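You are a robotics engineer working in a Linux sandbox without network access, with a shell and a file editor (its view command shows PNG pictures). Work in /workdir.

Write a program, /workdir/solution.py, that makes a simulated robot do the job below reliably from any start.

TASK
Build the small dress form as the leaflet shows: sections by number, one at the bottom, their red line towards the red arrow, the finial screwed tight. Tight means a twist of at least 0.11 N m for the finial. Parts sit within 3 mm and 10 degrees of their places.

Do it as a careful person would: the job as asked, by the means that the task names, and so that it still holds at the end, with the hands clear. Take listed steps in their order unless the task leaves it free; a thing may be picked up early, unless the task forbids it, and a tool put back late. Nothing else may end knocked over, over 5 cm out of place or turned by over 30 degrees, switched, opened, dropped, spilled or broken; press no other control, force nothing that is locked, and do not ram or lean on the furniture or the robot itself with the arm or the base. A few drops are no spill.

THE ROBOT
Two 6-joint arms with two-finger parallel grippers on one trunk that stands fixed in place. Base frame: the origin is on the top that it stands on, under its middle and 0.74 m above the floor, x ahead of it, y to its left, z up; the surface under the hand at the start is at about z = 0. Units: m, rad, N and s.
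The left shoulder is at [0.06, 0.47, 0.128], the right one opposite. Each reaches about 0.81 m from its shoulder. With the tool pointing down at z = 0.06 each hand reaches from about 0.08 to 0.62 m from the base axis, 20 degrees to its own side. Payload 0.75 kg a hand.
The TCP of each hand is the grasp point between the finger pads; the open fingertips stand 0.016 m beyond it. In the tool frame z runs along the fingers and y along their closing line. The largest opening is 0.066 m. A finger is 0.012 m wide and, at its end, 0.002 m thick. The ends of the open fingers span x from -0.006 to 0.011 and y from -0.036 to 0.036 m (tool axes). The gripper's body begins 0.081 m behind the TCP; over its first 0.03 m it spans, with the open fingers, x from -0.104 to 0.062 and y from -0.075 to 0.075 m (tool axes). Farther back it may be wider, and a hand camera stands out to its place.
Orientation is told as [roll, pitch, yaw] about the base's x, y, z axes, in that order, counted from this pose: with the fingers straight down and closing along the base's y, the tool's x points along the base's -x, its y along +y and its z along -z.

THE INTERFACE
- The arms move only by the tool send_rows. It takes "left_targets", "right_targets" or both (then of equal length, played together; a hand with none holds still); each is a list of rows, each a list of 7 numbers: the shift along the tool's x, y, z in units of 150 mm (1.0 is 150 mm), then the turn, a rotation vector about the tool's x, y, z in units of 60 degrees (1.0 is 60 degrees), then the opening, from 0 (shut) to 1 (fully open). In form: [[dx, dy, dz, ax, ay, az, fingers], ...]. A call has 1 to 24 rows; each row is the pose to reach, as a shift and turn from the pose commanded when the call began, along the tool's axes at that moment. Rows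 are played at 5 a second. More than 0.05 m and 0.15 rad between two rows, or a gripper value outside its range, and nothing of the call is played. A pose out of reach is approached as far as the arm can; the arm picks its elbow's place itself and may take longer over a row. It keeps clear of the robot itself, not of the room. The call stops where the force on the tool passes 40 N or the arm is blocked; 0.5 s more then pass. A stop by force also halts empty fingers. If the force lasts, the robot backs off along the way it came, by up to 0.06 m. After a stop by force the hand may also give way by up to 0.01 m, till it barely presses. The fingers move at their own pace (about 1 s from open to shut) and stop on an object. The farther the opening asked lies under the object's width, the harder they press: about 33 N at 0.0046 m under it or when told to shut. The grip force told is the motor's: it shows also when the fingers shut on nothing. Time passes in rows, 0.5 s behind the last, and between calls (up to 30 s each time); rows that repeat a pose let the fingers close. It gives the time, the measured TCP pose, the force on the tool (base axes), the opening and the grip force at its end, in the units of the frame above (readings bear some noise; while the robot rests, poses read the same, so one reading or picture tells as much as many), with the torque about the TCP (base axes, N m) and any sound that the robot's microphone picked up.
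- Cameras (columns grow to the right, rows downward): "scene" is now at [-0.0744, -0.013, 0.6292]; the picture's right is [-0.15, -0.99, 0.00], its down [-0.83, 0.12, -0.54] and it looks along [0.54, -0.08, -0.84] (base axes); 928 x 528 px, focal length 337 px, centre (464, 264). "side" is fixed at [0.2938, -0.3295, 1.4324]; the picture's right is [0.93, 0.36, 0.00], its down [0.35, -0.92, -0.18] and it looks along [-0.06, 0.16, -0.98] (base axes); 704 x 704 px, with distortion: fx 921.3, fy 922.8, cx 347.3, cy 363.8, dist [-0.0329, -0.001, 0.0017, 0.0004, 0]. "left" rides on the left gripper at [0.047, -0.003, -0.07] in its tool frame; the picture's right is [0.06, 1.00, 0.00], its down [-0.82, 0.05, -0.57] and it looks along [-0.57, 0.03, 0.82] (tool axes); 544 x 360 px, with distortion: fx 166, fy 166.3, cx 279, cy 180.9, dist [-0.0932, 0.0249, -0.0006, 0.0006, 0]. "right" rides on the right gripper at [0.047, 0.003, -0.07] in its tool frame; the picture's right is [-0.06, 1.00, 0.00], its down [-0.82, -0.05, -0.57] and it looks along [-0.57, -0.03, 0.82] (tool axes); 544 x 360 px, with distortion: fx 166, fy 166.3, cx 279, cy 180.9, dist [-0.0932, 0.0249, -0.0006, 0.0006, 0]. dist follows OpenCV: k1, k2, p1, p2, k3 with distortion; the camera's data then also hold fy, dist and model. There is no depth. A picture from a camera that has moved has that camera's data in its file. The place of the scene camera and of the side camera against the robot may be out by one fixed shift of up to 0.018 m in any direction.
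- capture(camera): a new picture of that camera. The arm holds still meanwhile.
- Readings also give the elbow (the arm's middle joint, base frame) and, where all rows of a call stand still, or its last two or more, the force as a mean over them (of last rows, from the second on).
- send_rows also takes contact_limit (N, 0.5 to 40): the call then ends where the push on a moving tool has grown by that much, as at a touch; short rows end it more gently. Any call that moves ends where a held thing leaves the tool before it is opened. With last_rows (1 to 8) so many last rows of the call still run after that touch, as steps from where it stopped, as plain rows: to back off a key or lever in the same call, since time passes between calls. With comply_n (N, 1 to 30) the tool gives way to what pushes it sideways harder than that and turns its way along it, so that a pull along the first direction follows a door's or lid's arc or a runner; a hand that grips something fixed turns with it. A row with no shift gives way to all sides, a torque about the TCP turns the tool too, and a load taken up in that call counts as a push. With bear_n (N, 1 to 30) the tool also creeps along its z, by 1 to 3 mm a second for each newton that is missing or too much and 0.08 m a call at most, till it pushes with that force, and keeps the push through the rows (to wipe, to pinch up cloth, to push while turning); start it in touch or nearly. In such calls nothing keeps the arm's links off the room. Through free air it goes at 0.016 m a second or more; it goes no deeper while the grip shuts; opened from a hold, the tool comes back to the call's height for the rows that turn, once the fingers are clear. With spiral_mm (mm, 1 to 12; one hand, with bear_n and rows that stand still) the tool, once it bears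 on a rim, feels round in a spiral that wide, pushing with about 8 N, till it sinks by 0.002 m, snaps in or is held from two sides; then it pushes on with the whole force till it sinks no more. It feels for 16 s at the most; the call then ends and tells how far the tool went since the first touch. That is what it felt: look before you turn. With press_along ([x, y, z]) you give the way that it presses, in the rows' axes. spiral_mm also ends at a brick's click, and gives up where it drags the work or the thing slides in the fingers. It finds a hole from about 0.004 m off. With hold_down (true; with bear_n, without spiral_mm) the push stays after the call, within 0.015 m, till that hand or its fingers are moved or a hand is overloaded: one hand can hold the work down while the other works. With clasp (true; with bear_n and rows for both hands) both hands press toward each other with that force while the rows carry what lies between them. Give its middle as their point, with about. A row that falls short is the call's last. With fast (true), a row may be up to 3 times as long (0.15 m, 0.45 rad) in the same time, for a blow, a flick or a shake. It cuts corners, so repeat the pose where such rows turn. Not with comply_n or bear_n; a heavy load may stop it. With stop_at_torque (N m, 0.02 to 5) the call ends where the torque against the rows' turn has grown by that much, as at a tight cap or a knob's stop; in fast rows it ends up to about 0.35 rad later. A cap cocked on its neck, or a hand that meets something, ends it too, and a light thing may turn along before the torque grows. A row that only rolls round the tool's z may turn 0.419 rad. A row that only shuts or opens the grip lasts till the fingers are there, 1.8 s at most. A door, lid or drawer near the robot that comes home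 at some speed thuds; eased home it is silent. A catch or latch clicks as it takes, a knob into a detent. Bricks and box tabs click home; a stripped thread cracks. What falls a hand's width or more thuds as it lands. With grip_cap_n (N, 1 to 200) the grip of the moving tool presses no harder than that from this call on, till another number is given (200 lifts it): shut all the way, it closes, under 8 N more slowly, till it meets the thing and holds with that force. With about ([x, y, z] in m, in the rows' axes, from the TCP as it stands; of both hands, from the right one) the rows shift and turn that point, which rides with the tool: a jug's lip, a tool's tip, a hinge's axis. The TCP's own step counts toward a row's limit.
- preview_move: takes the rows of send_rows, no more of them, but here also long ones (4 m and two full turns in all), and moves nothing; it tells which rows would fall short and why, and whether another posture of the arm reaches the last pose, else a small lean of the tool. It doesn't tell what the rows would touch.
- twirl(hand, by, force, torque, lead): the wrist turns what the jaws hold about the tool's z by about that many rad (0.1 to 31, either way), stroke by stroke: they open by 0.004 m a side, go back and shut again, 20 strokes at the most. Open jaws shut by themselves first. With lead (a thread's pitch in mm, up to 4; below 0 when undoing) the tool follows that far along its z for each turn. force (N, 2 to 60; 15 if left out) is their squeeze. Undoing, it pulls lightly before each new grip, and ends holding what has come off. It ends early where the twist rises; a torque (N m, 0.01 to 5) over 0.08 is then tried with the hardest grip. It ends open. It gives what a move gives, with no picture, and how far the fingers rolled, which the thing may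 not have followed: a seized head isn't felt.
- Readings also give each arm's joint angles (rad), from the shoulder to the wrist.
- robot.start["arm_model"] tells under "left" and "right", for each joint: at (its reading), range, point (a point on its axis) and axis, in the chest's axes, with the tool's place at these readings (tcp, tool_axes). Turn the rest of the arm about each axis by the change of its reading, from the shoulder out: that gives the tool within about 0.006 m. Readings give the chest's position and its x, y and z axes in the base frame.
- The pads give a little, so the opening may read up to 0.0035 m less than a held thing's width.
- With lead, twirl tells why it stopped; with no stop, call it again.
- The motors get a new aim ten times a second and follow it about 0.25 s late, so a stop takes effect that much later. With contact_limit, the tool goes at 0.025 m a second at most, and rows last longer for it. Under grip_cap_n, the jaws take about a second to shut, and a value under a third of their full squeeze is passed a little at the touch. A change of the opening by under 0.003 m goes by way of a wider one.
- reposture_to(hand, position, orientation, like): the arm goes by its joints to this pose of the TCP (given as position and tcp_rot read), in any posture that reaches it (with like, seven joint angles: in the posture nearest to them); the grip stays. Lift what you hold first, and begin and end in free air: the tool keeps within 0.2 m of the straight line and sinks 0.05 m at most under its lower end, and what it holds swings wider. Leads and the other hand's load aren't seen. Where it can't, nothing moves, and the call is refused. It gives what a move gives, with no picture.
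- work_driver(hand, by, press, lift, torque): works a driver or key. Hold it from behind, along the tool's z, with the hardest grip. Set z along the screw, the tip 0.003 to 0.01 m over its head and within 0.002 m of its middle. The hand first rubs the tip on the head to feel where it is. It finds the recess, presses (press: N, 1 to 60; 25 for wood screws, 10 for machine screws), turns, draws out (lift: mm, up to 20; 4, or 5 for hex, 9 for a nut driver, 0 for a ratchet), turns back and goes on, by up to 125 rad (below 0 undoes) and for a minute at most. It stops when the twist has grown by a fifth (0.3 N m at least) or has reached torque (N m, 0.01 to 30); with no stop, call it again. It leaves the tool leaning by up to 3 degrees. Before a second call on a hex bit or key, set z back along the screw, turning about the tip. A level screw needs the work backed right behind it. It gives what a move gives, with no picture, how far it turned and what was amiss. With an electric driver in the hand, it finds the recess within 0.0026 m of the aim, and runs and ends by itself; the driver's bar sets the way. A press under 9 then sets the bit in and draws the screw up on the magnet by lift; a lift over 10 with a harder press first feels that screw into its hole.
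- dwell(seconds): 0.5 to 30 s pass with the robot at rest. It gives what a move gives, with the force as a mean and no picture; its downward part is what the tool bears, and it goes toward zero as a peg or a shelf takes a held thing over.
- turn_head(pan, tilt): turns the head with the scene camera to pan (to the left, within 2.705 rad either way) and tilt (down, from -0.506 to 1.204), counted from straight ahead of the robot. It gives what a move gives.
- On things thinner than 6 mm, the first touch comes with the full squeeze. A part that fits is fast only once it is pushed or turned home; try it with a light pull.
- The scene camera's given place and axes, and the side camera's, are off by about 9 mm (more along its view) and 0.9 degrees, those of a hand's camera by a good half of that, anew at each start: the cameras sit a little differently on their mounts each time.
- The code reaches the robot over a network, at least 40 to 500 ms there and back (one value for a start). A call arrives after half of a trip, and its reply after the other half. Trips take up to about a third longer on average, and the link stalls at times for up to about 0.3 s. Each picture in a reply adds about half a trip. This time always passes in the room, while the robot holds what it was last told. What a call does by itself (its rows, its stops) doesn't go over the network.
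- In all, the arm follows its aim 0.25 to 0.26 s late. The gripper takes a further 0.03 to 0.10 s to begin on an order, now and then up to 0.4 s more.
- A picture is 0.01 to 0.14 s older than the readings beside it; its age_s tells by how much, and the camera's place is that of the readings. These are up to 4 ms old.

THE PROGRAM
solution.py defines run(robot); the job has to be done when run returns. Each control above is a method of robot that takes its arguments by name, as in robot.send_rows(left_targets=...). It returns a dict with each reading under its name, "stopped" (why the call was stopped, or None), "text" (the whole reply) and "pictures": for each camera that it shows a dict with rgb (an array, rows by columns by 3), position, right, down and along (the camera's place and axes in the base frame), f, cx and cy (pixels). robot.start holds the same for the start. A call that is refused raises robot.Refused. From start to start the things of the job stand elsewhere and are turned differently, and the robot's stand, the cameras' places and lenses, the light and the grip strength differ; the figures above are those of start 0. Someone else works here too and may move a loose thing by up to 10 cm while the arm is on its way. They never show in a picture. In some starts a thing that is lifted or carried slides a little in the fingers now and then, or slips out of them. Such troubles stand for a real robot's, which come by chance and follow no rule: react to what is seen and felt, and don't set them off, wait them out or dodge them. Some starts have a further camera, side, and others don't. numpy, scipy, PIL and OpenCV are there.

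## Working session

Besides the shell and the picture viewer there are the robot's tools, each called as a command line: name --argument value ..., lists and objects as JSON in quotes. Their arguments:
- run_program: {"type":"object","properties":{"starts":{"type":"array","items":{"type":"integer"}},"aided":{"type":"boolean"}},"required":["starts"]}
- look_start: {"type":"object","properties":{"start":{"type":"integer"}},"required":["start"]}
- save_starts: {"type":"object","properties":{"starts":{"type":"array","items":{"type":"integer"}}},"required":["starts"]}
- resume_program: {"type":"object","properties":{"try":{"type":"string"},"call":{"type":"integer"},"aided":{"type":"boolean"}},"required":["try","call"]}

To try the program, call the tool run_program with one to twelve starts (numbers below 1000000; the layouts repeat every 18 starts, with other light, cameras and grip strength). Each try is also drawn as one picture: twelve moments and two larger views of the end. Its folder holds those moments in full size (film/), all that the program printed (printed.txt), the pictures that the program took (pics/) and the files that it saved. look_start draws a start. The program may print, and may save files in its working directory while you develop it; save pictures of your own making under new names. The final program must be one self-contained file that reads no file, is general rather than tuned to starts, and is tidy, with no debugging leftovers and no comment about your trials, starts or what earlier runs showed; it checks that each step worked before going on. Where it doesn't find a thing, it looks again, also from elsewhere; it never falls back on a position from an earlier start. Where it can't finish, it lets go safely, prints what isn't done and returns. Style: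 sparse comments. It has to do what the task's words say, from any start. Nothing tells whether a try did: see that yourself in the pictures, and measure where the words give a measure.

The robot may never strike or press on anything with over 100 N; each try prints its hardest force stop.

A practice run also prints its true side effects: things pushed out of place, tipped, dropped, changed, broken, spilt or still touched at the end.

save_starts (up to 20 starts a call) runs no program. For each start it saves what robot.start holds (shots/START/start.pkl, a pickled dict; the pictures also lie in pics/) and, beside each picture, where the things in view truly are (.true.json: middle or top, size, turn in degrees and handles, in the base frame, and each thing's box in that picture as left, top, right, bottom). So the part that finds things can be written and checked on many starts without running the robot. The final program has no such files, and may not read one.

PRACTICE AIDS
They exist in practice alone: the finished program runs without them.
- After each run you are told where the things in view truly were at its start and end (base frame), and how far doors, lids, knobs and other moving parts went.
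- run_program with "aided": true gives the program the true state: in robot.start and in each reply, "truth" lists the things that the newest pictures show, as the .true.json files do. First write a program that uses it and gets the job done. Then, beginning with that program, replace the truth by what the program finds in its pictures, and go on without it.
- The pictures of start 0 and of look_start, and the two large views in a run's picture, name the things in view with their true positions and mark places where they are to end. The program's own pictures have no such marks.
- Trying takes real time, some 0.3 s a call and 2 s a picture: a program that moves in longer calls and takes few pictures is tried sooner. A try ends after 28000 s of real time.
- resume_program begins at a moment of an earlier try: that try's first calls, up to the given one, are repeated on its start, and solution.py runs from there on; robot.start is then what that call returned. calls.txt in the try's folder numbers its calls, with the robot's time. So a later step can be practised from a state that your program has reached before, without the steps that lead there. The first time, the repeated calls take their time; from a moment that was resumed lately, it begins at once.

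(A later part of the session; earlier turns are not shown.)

```bash
cd /workdir && wc -l src/*.py && cat build.py && cat src/base.py src/dbg.py
```

```text
  207 src/arm.py
  236 src/base.py
   85 src/dbg.py
  492 src/job.py
  132 src/kit.py
  103 src/plan.py
  194 src/see.py
    3 src/x0.py
   23 src/x1.py
   68 src/x2.py
 1543 total
import sys,re,os,glob,pickle,base64
# build.py [final] files...   env CP=run,start,call embeds a checkpoint
args=sys.argv[1:]; final=args[0]=='final'
if final: args=args[1:]
txt='\n\n'.join(open(f'src/{a}.py').read().strip('\n')+'\n' for a in args)
if final: txt=''.join(l for l in txt.splitlines(True) if not l.rstrip().endswith('#D'))
elif os.environ.get('CP'):
    r,s,c=os.environ['CP'].split(',')
    cp=pickle.load(open(glob.glob(f'runs/{int(r):03d}_start{s}*/log.pkl')[0],'rb'))['cp'][int(c)]
    txt+='\nimport base64\nCP = pickle.loads(base64.b64decode(%r))\n'%base64.b64encode(pickle.dumps(cp))
else: txt+='\nCP = None\n'
open(os.environ.get('OUT','solution.py'),'w').write(txt)
compile(txt,'s','exec')
"""Builds the dress form: pole, spacer, sections one to seven, neck piece, finial.

All places are in the board's frame: origin on the table under the board's middle, x ahead, z up.
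The grid on the board calibrates the cameras and, through them, the arms.
"""
import contextlib
import itertools

import cv2
import numpy as np
from scipy import ndimage
from scipy.spatial.transform import Rotation

X, Y, Z = np.eye(3)
DEG = np.pi / 180
DOWN = np.diag([-1.0, 1.0, -1.0])
MAT = 0.009
BOARD = np.array([0.14, 0.43])
GRID = 0.05
MAT_COLOUR = np.array([96.0, 120.0, 97.0])


class Trouble(Exception):
    """A step did not work."""


class Stopped(Trouble):
    """A move ended early."""


class Lost(Trouble):
    """Trying again would not help."""


def rot(vector):
    return Rotation.from_rotvec(vector).as_matrix()


def rotvec(matrix):
    return Rotation.from_matrix(matrix).as_rotvec()


def norm(v):
    return np.linalg.norm(v, axis=-1)


def unit(v):
    return v / np.maximum(norm(v), 1e-12)[..., None]


def dot(a, b):
    return (a * b).sum(-1)


def wrap(value, period=2 * np.pi):
    return (value + period / 2) % period - period / 2


def ramp(value, low, high):
    return np.clip((value - low) / (high - low), 0, 1)


class Pose:
    def __init__(self, p=(0, 0, 0), R=np.eye(3)):
        self.p, self.R = np.array(p, float), np.array(R, float)

    def __matmul__(self, other):
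        return Pose(self(other.p), self.R @ other.R)

    def __call__(self, points):
        return np.asarray(points) @ self.R.T + self.p

    def __add__(self, step):
        """Shifted by three numbers, and turned about its own origin by three more."""
        return Pose(self.p + step[:3], rot(step[3:]) @ self.R if len(step) > 3 else self.R)

    def __sub__(self, other):
        return np.r_[self.p - other.p, rotvec(self.R @ other.R.T)]

    @property
    def inv(self):
        return Pose(-self.p @ self.R, self.R.T)

    @property
    def yaw(self):
        return np.arctan2(self.R[1, 0], self.R[0, 0])

    @property
    def tilt(self):
        return np.arccos(np.clip(self.R[2, 2], -1, 1))


def upright(p, yaw=0.0):
    return Pose(p, rot(Z * yaw))


def tool(p, heading, lean=0.0):
    """A hand pose whose fingers point down, swung towards the heading by the lean."""
    return Pose(p, rot(Z * heading) @ rot(-Y * lean) @ DOWN)


class View:
    """A picture with its camera; the colours are balanced on the green mat."""

    def __init__(self, picture, gains=1.0):
        self.raw = np.asarray(picture['rgb'])[..., :3].astype(np.float32)
        smooth = cv2.GaussianBlur(self.raw, (0, 0), 1.0)
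        green = (np.log(smooth + 8) @ [-1.2, 2, -0.8] > 0.33) & (smooth[..., 1] > 25)
        self.green = cv2.morphologyEx(green.astype(np.uint8), cv2.MORPH_CLOSE, np.ones((5, 5), np.uint8))
        self.gains = MAT_COLOUR / np.median(smooth[green], axis=0) if green.sum() > 12000 else gains
        self.rgb = (self.raw * self.gains).astype(np.float32)
        axes = np.array([picture['right'], picture['down'], picture['along']]).T
        self.told = Pose(picture['position'], rot(rotvec(axes)))
        self.pose = self.told
        self.focal = np.array([picture['f'], picture.get('fy', picture['f'])])
        self.centre = np.array([picture['cx'], picture['cy']]) - 0.5
        self.dist = np.array(picture.get('dist', np.zeros(5)), float)

    def distortion(self, x, y):
        k1, k2, p1, p2, k3 = self.dist
        r = np.minimum(x * x + y * y, 6)
        return (1 + r * (k1 + r * (k2 + r * k3)),
                2 * p1 * x * y + p2 * (r + 2 * x * x), p1 * (r + 2 * y * y) + 2 * p2 * x * y)

    def project(self, points):
        q = (points - self.pose.p) @ self.pose.R
        depth = np.maximum(q[..., 2], 0.1 * norm(q) + 1e-9)
        x, y = q[..., 0] / depth, q[..., 1] / depth
        gain, dx, dy = self.distortion(x, y)
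        return np.stack([x * gain + dx, y * gain + dy], -1) * self.focal + self.centre

    def rays(self, pixels):
        """Directions in the camera's axes."""
        u, v = np.moveaxis((pixels - self.centre) / self.focal, -1, 0)
        x, y = u, v
        for _ in range(24):
            gain, dx, dy = self.distortion(x, y)
            x, y = (x + (u - dx) / gain) / 2, (y + (v - dy) / gain) / 2
        return np.stack([x, y, np.ones_like(x)], -1)

    def on_level(self, pixels, height):
        rays = self.rays(np.asarray(pixels, float)) @ self.pose.R.T
        return self.pose.p + rays * ((height - self.pose.p[2]) / np.minimum(rays[..., 2], -1e-3))[..., None]


def grid_points(view):
    """Rays to the mat's lines, the axis that each line fixes, metres per pixel across it, and a weight."""
    mat = cv2.erode(view.green, np.ones((7, 7), np.uint8), borderValue=0)
    gy, gx = np.gradient(cv2.GaussianBlur(np.log(view.rgb.mean(2) + 10), (0, 0), 1.1))
    (xy, xx), yy = np.gradient(gx), np.gradient(gy, axis=0)
    curve = np.hypot((xx - yy) / 2, xy) - (xx + yy) / 2
    on = (mat > 0) & (curve > 0.008)
    angle = 0.5 * np.arctan2(2 * xy[on], (xx - yy)[on]) + np.pi / 2
    across = np.c_[np.cos(angle), np.sin(angle)]
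    offset = across * (0.8 * dot(np.c_[gx[on], gy[on]], across) / curve[on])[:, None]
    pixels = np.argwhere(on)[:, ::-1] + offset
    places = view.on_level(pixels, MAT)
    along = np.abs(view.on_level(pixels + across[:, ::-1] * [1, -1], MAT) - places)[:, :2]
    axis = along.argmin(1)
    scale = np.abs(view.on_level(pixels + across, MAT) - places)[np.arange(len(axis)), axis] + 1e-5
    keep = ((np.abs(offset).max(1, initial=0) < 0.52) & (along.min(1, initial=1) < 0.4 * scale) & (scale < 0.004)
            & (norm(places - view.pose.p) < max(0.5, 1.5 * view.pose.p[2])))
    return view.rays(pixels[keep]), axis[keep], scale[keep], np.minimum(curve[on][keep] / 0.02, 1)


def fit_grid(view, search=0.0):
    """The camera's pose from the mat's grid, with its information matrix, or None."""
    rays, axis, scale, weight = grid_points(view)
    if min(np.sum(axis == 0), np.sum(axis == 1)) < 30:
        return None
    origin = np.array([GRID / 2, 0])
    index = np.arange(len(axis))

    def refine(pose):
        for width in (5, 4, 3, 2, 1.5, 1, 1, 0.7, 0.7):
            way = rays @ pose.R.T
            way = way * ((MAT - pose.p[2]) / np.minimum(way[:, 2], -1e-3))[:, None]
            miss = wrap((pose.p + way)[index, axis] - origin[axis], GRID) / scale
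            normal = np.eye(3)[axis] - np.outer(way[index, axis] / way[:, 2], Z)
            slope = np.c_[normal, np.cross(way, normal)] / scale[:, None]
            trust = weight / (1 + (miss / width) ** 2) ** 2
            information = slope.T @ (slope * trust[:, None])
            pose = pose + np.linalg.solve(information + np.diag([1e4] * 3 + [1e2] * 3), -slope.T @ (trust * miss))
        return weight[np.abs(miss) < 0.8].sum() / weight.sum(), pose, information

    starts = [view.pose]
    if search:
        some = np.argsort(scale)[:len(axis) * 4 // 5:max(1, len(axis) // 400)]
        turns = rot(list(itertools.product(np.arange(-search, search + 1e-6, 2 * DEG), repeat=3))) @ view.pose.R
        way = np.einsum('kij,nj->kni', turns, rays[some])
        run = np.where(axis[some] == 0, way[..., 0], way[..., 1]) / np.maximum(-way[..., 2], 1e-3)
        found = []
        for rise in np.linspace(-0.016, 0.016, 5):
            place = run * (view.pose.p[2] + rise - MAT) + (view.pose.p[:2] - origin)[axis[some]]
            phase = (np.exp(2j * np.pi / GRID * place) * weight[some]) @ np.eye(2)[axis[some]]
            strength = np.abs(phase).sum(1)
            for k in np.argsort(-strength)[:2]:
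                shift = np.r_[-np.angle(phase[k]) * GRID / (2 * np.pi), rise]
                found.append((strength[k], Pose(view.pose.p + shift, turns[k])))
        starts += [pose for _, pose in sorted(found, key=lambda f: -f[0])[:4]]
    share, pose, information = max(map(refine, starts), key=lambda f: f[0])
    pose.p[:2] = view.pose.p[:2] + wrap(pose.p[:2] - view.pose.p[:2], GRID)
    return (pose, information) if share > 0.65 else None


def fit_board(view):
    """As fit_grid, for a camera that may be out by a whole square: the board's outline settles which."""
    fit = fit_grid(view, 8 * DEG)
    if fit is None:
        return None
    guess, view.pose = view.pose, fit[0]
    lit = view.rgb[::3, ::3].max(2) > 60
    places = view.on_level(np.argwhere(lit)[:, ::-1] * 3, MAT)[:, :2]
    green = view.green[::3, ::3][lit] > 0

    def misfit(shift):
        inside = (np.abs(places + shift[:2]) < BOARD).all(1)
        return np.sum(inside != green) + 4 * (norm(fit[0].p + shift - guess.p) / 0.02) ** 2

    shifts = [np.array([i, j, 0]) * GRID for i in (-1, 0, 1) for j in (-1, 0, 1)]
    return fit[0] + min(shifts, key=misfit), fit[1]


def find_board(view):
    """The rough pose of the robot's base in the board's frame, or None."""
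    green = cv2.morphologyEx(view.green, cv2.MORPH_OPEN, np.ones((5, 5), np.uint8))
    labels, count = ndimage.label(cv2.dilate(green, np.ones((25, 25), np.uint8)))
    found = []
    for k in range(1, count + 1):
        places = view.on_level(np.argwhere((labels == k) & (green > 0))[::3, ::-1], MAT)[:, :2]
        middle, size, angle = cv2.minAreaRect(places.astype(np.float32))
        if size[0] > size[1]:
            size, angle = size[::-1], angle + 90
        found.append((norm(np.array(size) - 2 * BOARD), upright([*middle, 0], wrap(angle * DEG, np.pi)).inv))
    error, base = min(found, key=lambda f: f[0], default=(1, None))
    return base if error < 0.12 else None
import pickle, time
LOG = {'views': [], 'moves': []}
TRUTH = {}
CLOCK = [0, 0]
def fmt(d):
    d = np.asarray(d, float)
    return '[' + ' '.join('%.1f' % x for x in d[:3] * 1e3) + (' | ' + ' '.join('%.1f' % x for x in d[3:] / DEG) if len(d) > 3 else '') + ']'
def fp(p):
    return 'None' if p is None else fmt(p.p) + ' yaw %.1f tilt %.1f' % (p.yaw / DEG, p.tilt / DEG)
def note(*a):
    print('%4d %5.0fs v%d' % (CLOCK[1], CLOCK[0], len(LOG['views'])), *a)
def truth(name):
    k = [n for n in TRUTH if name in n]
    if not k: return None
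    t = TRUTH[k[0]]; b = TRUTH['dress form kit board']
    W = upright([*b['centre'][:2], 0], (b['yaw'] + 90) * DEG).inv
    P = W @ upright(t['centre'], t['yaw'] * DEG); P.t = t['tilt']
    return P
def ft(name):
    t = truth(name)
    return '' if t is None else '(true %s yaw %.0f tilt %d)' % (fmt(t.p), t.yaw / DEG, t.t)
class Spy:
    def __init__(s, robot):
        s.r = robot; s.start = robot.start; s.Refused = robot.Refused; s.see(robot.start)
    def see(s, r):
        for t in r.get('truth') or []: TRUTH[t['name']] = t
        if 'clock' in r: CLOCK[0] = r['clock']
    def __getattr__(s, n):
        def f(**k):
            CLOCK[1] += 1
            r = getattr(s.r, n)(**k); s.see(r)
            extra = [l for l in r['text'].split('\n') if not l.startswith(('clock', 'left_', 'right_', 'chest', 'head', 'taken', 'left joints', 'right joints')) and 'would reach' not in l]
            if extra: note('   >>', n, {a: b for a, b in k.items() if 'targets' not in a}, ' / '.join(extra))
            return r
        return f
def keep_view(name, view, arm=None, fit=None):
    d = dict(name=name, call=CLOCK[1], png=cv2.imencode('.png', view.raw.astype(np.uint8))[1], pose=(view.pose.p, view.pose.R), focal=view.focal, centre=view.centre, dist=view.dist, gains=view.gains, truth=dict(TRUTH),
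             fit=fit and (fit[0].p, fit[0].R, fit[1]))
    if arm: d.update(read=(arm.read.p, arm.read.R), aim=(arm.aim.p, arm.aim.R), tcp=(arm.pose.p, arm.pose.R), eye=(arm.eye.p, arm.eye.R), mount=(arm.mount.p, arm.mount.R), gap=arm.gap, force=arm.force, torque=arm.torque, base=(arm.base.p, arm.base.R))
    LOG['views'].append(d)
def keep_move(arm, options):
    LOG['moves'].append(dict(name=arm.name, call=CLOCK[1], t=CLOCK[0], read=(arm.read.p, arm.read.R), aim=(arm.aim.p, arm.aim.R), q=arm.joints(arm.read), qa=arm.joints(arm.aim), force=arm.force, torque=arm.torque, gap=arm.gap, options=options))
def state(arm, *a):
    note(arm.name, *a, 'at', fmt(arm.pose.p), 'lag', fmt(arm.read - arm.aim), 'F', arm.force, 'T', arm.torque, 'gap %.1f' % (arm.gap * 1e3))
def dump():
    pickle.dump(LOG, open('log.pkl', 'wb'))
TN = {'pole': 'pole', 'spacer': 'spacer', 'neck piece': 'neck', 'finial': 'finial', **{f'section {k + 1}': n for k, n in enumerate('thigh hip belly waist rib bust shoulder'.split())}}
def true_pose(part):
    P = truth(TN[part.name])
    return P and P @ Pose([0, -part.hold[1], 0])

def plain(o, parts):
    if isinstance(o, Pose): return ('Pose', o.p, o.R)
    if isinstance(o, Part): return ('Part', parts.index(o))
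    if isinstance(o, (list, tuple)): return ('L' if isinstance(o, list) else 'T', [plain(x, parts) for x in o])
    if isinstance(o, (View, Arm, Spy)): return ('V', None)
    return ('V', o.copy() if isinstance(o, np.ndarray) else o)
def unplain(o, parts):
    if o[0] == 'Pose': return Pose(o[1], o[2])
    if o[0] == 'Part': return parts[o[1]]
    if o[0] in 'LT': return (list if o[0] == 'L' else tuple)(unplain(x, parts) for x in o[1])
    return o[1]
def checkpoint(job, label):
    f = lambda o, skip: {k: plain(v, job.parts) for k, v in vars(o).items() if k not in skip}
    start = {k: v for k, v in job.robot.start.items() if k != 'pictures'}
    LOG.setdefault('cp', {})[CLOCK[1]] = dict(label=label, job=f(job, ('robot', 'arms', 'parts')), arms=[f(a, ('robot', 'reply')) for a in job.arms], poses=plain([p.pose for p in job.parts], job.parts), truth=dict(TRUTH), clock=list(CLOCK), start=start)
    note('CHECKPOINT', label)
def restore(robot, cp):
    job = Job(robot)
    new = dict(TRUTH); TRUTH.update(cp['truth']); TRUTH.update(new); CLOCK[1] = cp['clock'][1]
    for k, v in cp['job'].items(): setattr(job, k, unplain(v, job.parts))
    for p, pose in zip(job.parts, unplain(cp['poses'], job.parts)): p.pose = pose
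    job.arms = []
    for d in cp['arms']:
        a = Arm.__new__(Arm); a.robot = robot
        for k, v in d.items(): setattr(a, k, unplain(v, job.parts))
        job.arms.append(a)
    return job

def fe(part, pose, sign=1):
    T = truth(TN[part.name])
    if pose is None: return 'None'
    if T is None: return fp(pose) if sign > 0 else ''
    d = pose(part.hold * Y) - T.p
    return '<%.1f %.1f %.1f%s t%.0f/%d>' % (*(d * 1e3 * sign), ' y%.0f' % (sign * wrap(pose.yaw - T.yaw) / DEG) if part.digit else '', pose.tilt / DEG, T.t)
```

```bash
cd /workdir && cat src/arm.py src/kit.py
```

```text
OPEN = 0.066
PAD = Pose([0.0035, 0, 0.008])
DEAD_BAND = np.array([2, 9, 6, 3, 3, 3]) / 1000


class Arm:
    """One arm: its kinematics, its calibration against the board, and its moves."""

    def __init__(self, robot, name, base):
        self.robot, self.name, self.base = robot, name, base
        self.side = 1 if name == 'left' else -1
        model = robot.start['arm_model'][name]
        shoulder, elbow, wrist, tcp = np.array([model['point'][k] for k in (1, 3, 5)] + [model['tcp']])
        self.shoulder = base(shoulder + robot.start['chest position'])
        self.lengths = norm(elbow - shoulder), norm(wrist - elbow), norm(tcp - wrist)
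        self.limits = np.array(model['range'])[[0, 1, 3, 4, 5, 6]]
        outward = unit((wrist - shoulder) * [1, 1, 0])
        self.crook = np.arctan2((elbow - shoulder) @ outward, (elbow - shoulder)[2]) - model['at'][1]
        self.take(robot.start)
        self.aim, self.lead = self.read, np.zeros(6)
        self.opening = 1.0
        self.load = self.in_hand = None
        self.mount = self.read.inv @ base @ View(robot.start['pictures'][name]).told
        self.evidence = np.eye(self.sensitivity(self.read, self.read.p).shape[1])
        self.moments = np.zeros(len(self.evidence))
        self.errors = np.zeros(len(self.evidence))
        self.local = self.read.p, np.zeros(6)
        self.gains = 1.0

    def take(self, reply):
        get = lambda key: np.array(reply[f'{self.name}_{key}'], float)
        self.read = self.base @ Pose(get('position'), Rotation.from_euler('xyz', get('tcp_rot')).as_matrix() @ DOWN)
        self.force, self.torque, self.gap = get('force'), get('torque'), float(get('finger_gap'))
        self.reply = reply

    def chain(self, q):
        """Elbow, wrist, TCP, the forearm's axes and the tool's axes, for one or many joint sets."""
        q = np.asarray(q)
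        upper = Rotation.from_euler('ZY', np.stack([q[..., 0], q[..., 1] + self.crook], -1))
        fore = Rotation.from_euler('ZY', np.stack([q[..., 0], q[..., 1] + q[..., 2]], -1))
        hand = fore * Rotation.from_euler('ZYZ', q[..., 3:])
        elbow = self.shoulder + upper.apply(Z * self.lengths[0])
        wrist = elbow + fore.apply(Z * self.lengths[1])
        return elbow, wrist, wrist + hand.apply(Z * self.lengths[2]), fore.as_matrix(), hand.as_matrix()

    def joints(self, pose):
        a, b, c = self.lengths
        way = pose.p - c * pose.R[:, 2] - self.shoulder
        bend = np.arccos(np.clip((way @ way - a * a - b * b) / (2 * a * b), -1, 1))
        rise = np.arctan2(norm(way[:2]), way[2]) - np.arctan2(b * np.sin(bend), a + b * np.cos(bend))
        heading = np.arctan2(way[1], way[0])
        m = (rot(Z * heading) @ rot(Y * (rise + bend))).T @ pose.R
        return np.array([heading, rise - self.crook, bend + self.crook, np.arctan2(m[1, 2], m[0, 2]),
                         np.arccos(np.clip(m[2, 2], -1, 1)), np.arctan2(m[2, 1], -m[2, 0])])

    def slack(self, pose):
        """How far the joints stay from their ends and from straight, in radians, at a true pose."""
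        q = self.joints(self.reading_for(pose))
        return min((q - self.limits[:, 0]).min(), (self.limits[:, 1] - q).min(), q[2] - self.crook - 0.25, q[4] - 0.2)

    def axes(self, q):
        elbow, wrist, _, fore, hand = self.chain(q)
        bend = fore @ rot(Z * q[3])[:, 1]
        return (np.array([self.shoulder, self.shoulder, elbow, wrist, wrist, wrist]),
                np.array([Z, fore[:, 1], fore[:, 1], fore[:, 2], bend, hand[:, 2]]))

    def sensitivity(self, read, point):
        """How the camera's mount, the base, joint offsets and sag each shift and turn a point of the hand."""
        at, axes = self.axes(self.joints(read))
        jacobian = np.c_[np.cross(axes, point - at), axes].T
        masses = (at[2], 0.9, 2), (at[3], 0.6, 3), ((at[3] + read.p) / 2, 0.7, 5)
        load = sum(dot(np.cross(c - at, -9.8 * m * Z), axes) * (np.arange(6) < n) for c, m, n in masses)
        return np.c_[np.kron(np.diag([0.004, 0.007]), read.R), np.eye(6)[:, :3] * [0.02, 0.02, 0.0005],
                     0.035 * jacobian, 0.004 * (jacobian * load)[:, 1:5]]

    def true_for(self, read):
        place, rest = self.local
        near = np.exp(-(norm(read.p - place) / 0.15) ** 2)
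        return read + (self.sensitivity(read, read.p)[:, 6:] @ self.errors[6:] + near * rest)

    def reading_for(self, pose):
        read = pose
        for _ in range(2):
            read = read + (pose - self.true_for(read))
        return read

    @property
    def pose(self):
        return self.true_for(self.read)

    @property
    def held(self):
        return self.pose @ self.in_hand

    @property
    def holding(self):
        return self.load is not None and 0.8 * self.load.width - 0.002 < self.gap < self.load.width + 0.002

    @property
    def eye(self):
        """The camera in the tool's frame."""
        return self.mount + self.errors[:6] * np.repeat([0.004, 0.007], 3)

    def look(self, picture=None, search=2 * DEG):
        """A view from the hand; where it shows the grid, the calibration learns from it."""
        view = View(picture or self.robot.capture(camera=self.name)['pictures'][self.name], self.gains)
        self.gains = view.gains
        self.local = self.read.p, np.zeros(6)
        view.pose = self.pose @ self.eye
        fit = fit_grid(view, search) if self.moments.any() else fit_board(view)
        view.fitted = fit is not None and (search > 2 * DEG or norm(fit[0].p - view.pose.p) < 0.015)
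        if view.fitted:
            blur = np.linalg.inv(fit[1] + np.eye(6))
            play = np.diag([0.0007] * 3 + [0.003] * 3) ** 2
            slope = self.sensitivity(self.read, (self.read @ self.mount).p)
            weighted = slope.T @ np.linalg.inv(blur + play)
            surprise = fit[0] - self.pose @ self.eye
            self.moments += weighted @ (surprise + slope @ self.errors)
            self.evidence += weighted @ slope
            self.errors = np.linalg.solve(self.evidence, self.moments)
            rest = play @ np.linalg.solve(blur + play, fit[0] - self.pose @ self.eye)
            self.local = self.read.p, (self.pose @ self.eye + rest) @ self.eye.inv - self.pose
            note(self.name, 'look', fmt(surprise), 'rest', fmt(rest))  #D
        view.pose = self.pose @ self.eye
        keep_view(self.name, view, self, fit)  #D
        return view

    def rows(self, aims):
        steps = [self.aim.inv @ aim for aim in aims]
        rows = [[*map(float, np.r_[s.p / 0.15, rotvec(s.R) / (60 * DEG)]), self.opening] for s in steps]
        return {f'{self.name}_targets': rows}

    def poses(self, q):
        _, _, places, _, axes = self.chain(q)
        return list(map(Pose, places, axes))

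    def send(self, aims, **options):
        for first in range(0, len(aims), 24):
            batch = aims[first:first + 24]
            self.take(self.robot.send_rows(**self.rows(batch), **options))
            self.aim = batch[-1]
            keep_move(self, options)  #D
            if self.reply['stopped'] or 'out of reach' in self.reply['text']:
                self.aim, self.lead = self.read, np.zeros(6)
                raise Stopped(f'the {self.name} arm stopped short ({self.reply["stopped"] or "out of reach"})')

    def follow(self, path, rest=3, free=True, **options):
        """Moves through joint sets, the aim leading each joint by its friction's dead band."""
        at, aims = self.joints(self.read), []
        for q in path:
            moves = np.abs(q - at) > 0.002
            self.lead = np.where(moves, np.sign(q - at) * DEAD_BAND, self.lead)
            at = np.where(moves, q, at)
            aims.append(q + self.lead)
        self.send(self.poses(aims + aims[-1:] * rest), **options)
        if free:
            self.relax()

    def relax(self):
        """In free air, what is left between aim and reading is sag, and later moves keep it."""
        self.aim = self.poses([self.joints(self.read) + self.lead])[0]

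    def path(self, poses, speed):
        at, path = self.read, []
        for pose in poses:
            step = self.reading_for(pose) - at
            count = int(max(norm(step[:3]) / (0.2 * speed), norm(step[3:]) / 0.1)) + 1
            path += [self.joints(at + step * (k + 1) / count) for k in range(count)]
            at = at + step
        return path

    def line(self, *poses, speed=0.1, **options):
        self.follow(self.path(poses, speed), **options)

    def settle(self, pose, within=0.001, frame=Pose(), way=-Z):
        """Comes at a pose anew, every joint turning as it will further along the way, till a frame of the hand is there."""
        self.relax()
        for _ in range(4):
            miss = pose - self.pose @ frame
            if norm(np.cross(miss[:3], way)) < within and abs(miss[:3] @ way) < 0.0025 and norm(miss[3:]) < DEG:
                break
            goal = (pose + np.clip(-0.3 * miss, -0.0004, 0.0004)) @ frame.inv
            q, onward = [self.joints(self.reading_for(goal + way * gone)) for gone in (0, 0.01)]
            back = q - onward - np.sign(onward - q) * DEAD_BAND
            self.follow([q + back * share for share in (1, 1, 0.7, 0.4, 0.15, 0)])
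            note(self.name, '  settle', _, fmt(miss), '->', fmt(pose - self.pose @ frame))  #D

    def sweep(self, route, **options):
        self.follow(self.spaced(route), **options)

    def reaches(self, route, poses):
        """Whether the robot would play a route and some poses after it without meeting itself."""
        path = self.spaced(route)
        aims = self.poses(path[::-len(path) // 16][::-1]) + [self.reading_for(pose) for pose in poses]
        return f'{self.name} hand would fall short' not in self.robot.preview_move(**self.rows(aims))['text']

    def spaced(self, route):
        q = np.vstack([np.linspace(a, b, 400) for a, b in zip(route, route[1:])])
        _, _, places, _, axes = self.chain(q)
        turns = norm(rotvec(axes[1:] @ axes[:-1].transpose(0, 2, 1)))
        cost = np.r_[0, np.cumsum(np.maximum(norm(np.diff(places, axis=0)) / 0.033, turns / 0.1))]
        stops = np.linspace(0, cost[-1], int(cost[-1]) + 2)[1:]
        return q[np.searchsorted(cost, stops - 1e-9)]

    def grip(self, width, **options):
        self.opening = float(np.clip(width / OPEN, 0, 1))
        self.send([self.aim] * 2, **options)
POLE, HOLDER, FOOT, SOCKET = 0.247, 0.035, 0.034, 0.023
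WOOD, CLOTH, BROWN, HOLE, INK, PLAIN = range(6)
DIGITS = {
    1: [(12.8, 4.2), (18, 6.9), (18, -6.9), (12.5, -6.9), (22.8, -6.9)],
    2: [(12.7, 3.6), (14.2, 5.9), (17.2, 6.4), (20.2, 5.4), (20.9, 2.9), (18.7, -0.6), (14.7, -3.6), (12.7, -7),
        (22.2, -7)],
    3: [(12.8, 4.4), (17.1, 6.6), (20.8, 4.7), (19.8, 1.2), (15.8, 0.2), (20.3, -1), (21.1, -4.3), (17.3, -6.6),
        (12.5, -4.3)],
    4: [(23.8, -3.4), (12.5, -3.4), (20.3, 7.3), (20.3, -7.5)],
    5: [(21.6, 6.5), (13.8, 6.5), (13.3, 0.2), (17.8, 1.4), (21.1, -0.8), (20.8, -4.8), (17.1, -6.5), (12.8, -4.3)],
    6: [(21.7, 4.5), (18.3, 6.6), (14.5, 4.2), (13.7, -1.8), (15.5, -6), (19, -6.6), (21.7, -3.8), (20.8, 0.2),
        (18, 1), (14.5, -0.8)],
    7: [(8.2, 2.4), (14.2, 2.4), (10.5, -2.6)],
}


def trace(corners, count):
    """Evenly spaced points along a line of corners, with their tangents."""
    corners = np.array(corners, float)
    gone = np.r_[0, np.cumsum(norm(np.diff(corners, axis=0)))]
    at = (np.arange(count) + 0.5) * gone[-1] / count
    index = np.searchsorted(gone, at) - 1
    tangents = unit(np.diff(corners, axis=0))[index]
    return corners[index] + tangents * (at - gone[index])[:, None], tangents


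def square(half, centre, count):
    return trace([centre + [x * half, y * half, 0] for x, y in ((1, 1), (-1, 1), (-1, -1), (1, -1), (1, 1))], count)


def edges(eye, groups):
    """An outline as points, tangents and kinds, from groups of (points, tangents, a point inside, kind)."""
    return (np.vstack([points for points, *_ in groups]),
            np.vstack([t * np.sign(dot(np.cross(t, p - inner), eye - p))[:, None] for p, t, inner, _ in groups]),
            np.concatenate([np.full(len(points), kind) for points, *_, kind in groups]))


class Part:
    """A piece of the kit, with its origin half way up its hole and its red line towards -y.

    Its rings are (height, half length, back, front) or (height, radius), in mm.
    """

    def __init__(self, name, side, rings, digit=None, bore=0, hold=13):
        self.name, self.side, self.digit, self.bore = name, side, digit, bore / 1000
        self.rings = np.array([ring + ring[-1:] * (4 - len(ring)) for ring in rings]) / 1000
        self.height = self.rings[-1, 0]
        self.reach, back, front = self.rings[:, 1:].max(0)
        self.width = back + front
        self.hold = np.array([0, (back - front) / 2, hold / 1000 - self.height / 2])
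        self.mark = Z * self.height / 2 * bool(digit)
        angle = np.linspace(0, 2 * np.pi, 48, endpoint=False)
        self.circle = np.c_[np.cos(angle), np.sin(angle), 0 * angle]
        x, y, _ = self.circle.T / np.linalg.norm(self.circle, 2.4 if digit else 2, axis=1)
        self.mesh = np.array([np.c_[x * half, y * np.where(y > 0, back, front), 0 * x + z - self.height / 2]
                              for z, half, back, front in self.rings])
        self.cloud = self.mesh[[0, len(rings) // 2, -1], ::4].reshape(-1, 3)
        self.pose, self.views, self.mirages = None, [], []

    def outline(self, eye):
        mesh, top = self.mesh, Z * self.height / 2
        around = unit(np.roll(mesh, -1, 1) - np.roll(mesh, 1, 1))
        up = np.diff(mesh, axis=0)
        facing = dot(np.cross(around[1:] + around[:-1], up), eye - mesh[1:]) > 0
        seen = np.vstack([np.full(48, eye[2] < -top[2]), facing, np.full(48, eye[2] > top[2])])
        rims = seen[1:] != seen[:-1]
        flanks = facing & ~(np.roll(facing, 1, 1) & np.roll(facing, -1, 1))
        groups = [(*trace([p, p + step], int(norm(step) / self.reach * 7) + 1), 0 * top, self.side)
                  for p, step in zip(mesh[:-1][flanks], up[flanks])]
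        if eye[2] > top[2] and self.digit:
            rims[-1] = False
            digit = [top + [x / 1000, y / 1000, 0] for x, y in DIGITS[self.digit]]
            groups += [(mesh[-1], around[-1], top, WOOD), (*square(0.006, top, 24), top, HOLE),
                       (*trace(digit, 30), top, INK)]
        if (abs(eye[2]) if self.bore else -eye[2]) > top[2] + 0.2 * norm(eye) and not self.digit:
            end, centre = (-1, top) if eye[2] > 0 else (0, -top)
            groups.append((mesh[end][~rims[end]], around[end][~rims[end]], centre, PLAIN))
            groups += [(self.circle[::2] * self.bore / 2 + centre, around[0, ::2], centre, HOLE)] * bool(self.bore)
        groups.append((mesh[rims], around[rims], 0 * top, self.side))
        return edges(eye, groups)


def kit():
    """The parts in the leaflet's order."""
    faces = [(40, 28, 25), (42.5, 30.5, 26.7), (39, 26, 25.7), (31, 20, 22), (33, 20.7, 23.5), (38.5, 24, 33.2),
             (42.5, 25, 26), (17.7, 16, 14.5)]
    bulges = {7: [(8, 45, 24, 24), (15, 36, 20, 20)]}
    sections = [Part(f'section {k}', CLOTH, [(0, *faces[k - 1]), *bulges.get(k, []), (22, *faces[k])], k) for k in DIGITS]
    return [Part('pole', PLAIN, [(0, 5), (POLE * 1000, 5)], hold=58),
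            Part('spacer', BROWN, [(0, 15), (8, 13.5), (32, 13.5), (40, 15)], bore=16, hold=22), *sections,
            Part('neck piece', CLOTH, [(0, 13.5), (18, 12.5)], bore=15, hold=12),
            Part('finial', BROWN, [(0, 12.7), (11, 11.7), (17, 13.2), (23, 13.5), (28, 11.5), (32, 5)], hold=20)]


def shank(eye, low, high, count=40):
    """The edges of a stretch of the pole; heights count from its lower end."""
    corners = sorted((np.array([x, y, 0]) for x in (-0.005, 0.005) for y in (-0.005, 0.005)),
                     key=lambda c: np.cross(eye, c)[2] / dot(eye[:2] - c[:2], eye[:2]))[::3]
    stud = 0.003 * unit(np.cross(Z, eye))
    groups = []
    for corner, side in zip(corners, (-stud, stud)):
        line = [corner + (side - corner) * ramp(z, 0.228, 0.236) + Z * z for z in np.linspace(low, high, 60)]
        groups.append((*trace(line, count), Z * low, PLAIN))
    return groups


def pole_edges(low, high):
    def outline(eye):
        across = 0.004 * unit(np.cross(Z, eye))
        lower_end = [(*trace([0.0015 * Z + across, 0.0015 * Z - across], 12), Z, PLAIN)]
        return edges(eye, shank(eye, max(low, 0.003), high) + lower_end * (low == 0))
    return outline


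def holder_edges(eye):
    """The block on the board with the pole in it; the origin is the pole's lower end."""
    middle = Z * HOLDER / 2
    faces = [sign * half for half in (0.015 * X, 0.015 * Y, middle) for sign in (1, -1)]
    groups = shank(eye, HOLDER + 0.02, 0.15, 24)
    for seen, unseen in itertools.product(faces, repeat=2):
        if seen @ unseen == 0 and seen @ (eye - middle - seen) > 0 > unseen @ (eye - middle - unseen):
            along = 0.015 * unit(np.cross(seen, unseen))
            groups.append((*trace(middle + seen + unseen + [along, -along], 10), middle, WOOD))
    return edges(eye, groups)


def foot_edges(eye):
    """The foot's rim, socket, boss and arrow; the origin is the socket's mouth, and the arrow points along -y."""
    rim = [[0.068 * np.cos(a), 0.068 * np.sin(a), -0.031] for a in np.linspace(0, 2 * np.pi, 90)]
    arrow = np.array([(-9, -27, -22), (0, -57, -23), (9, -27, -22)]) / 1000
    return edges(eye, [(*trace(rim, 48), -0.031 * Z, PLAIN), (*square(0.0052, 0 * Z, 24), 0 * Z, HOLE),
                       (*square(0.016, 0 * Z, 24), 0 * Z, PLAIN), (*trace(arrow, 24), arrow.mean(0), PLAIN)])
```

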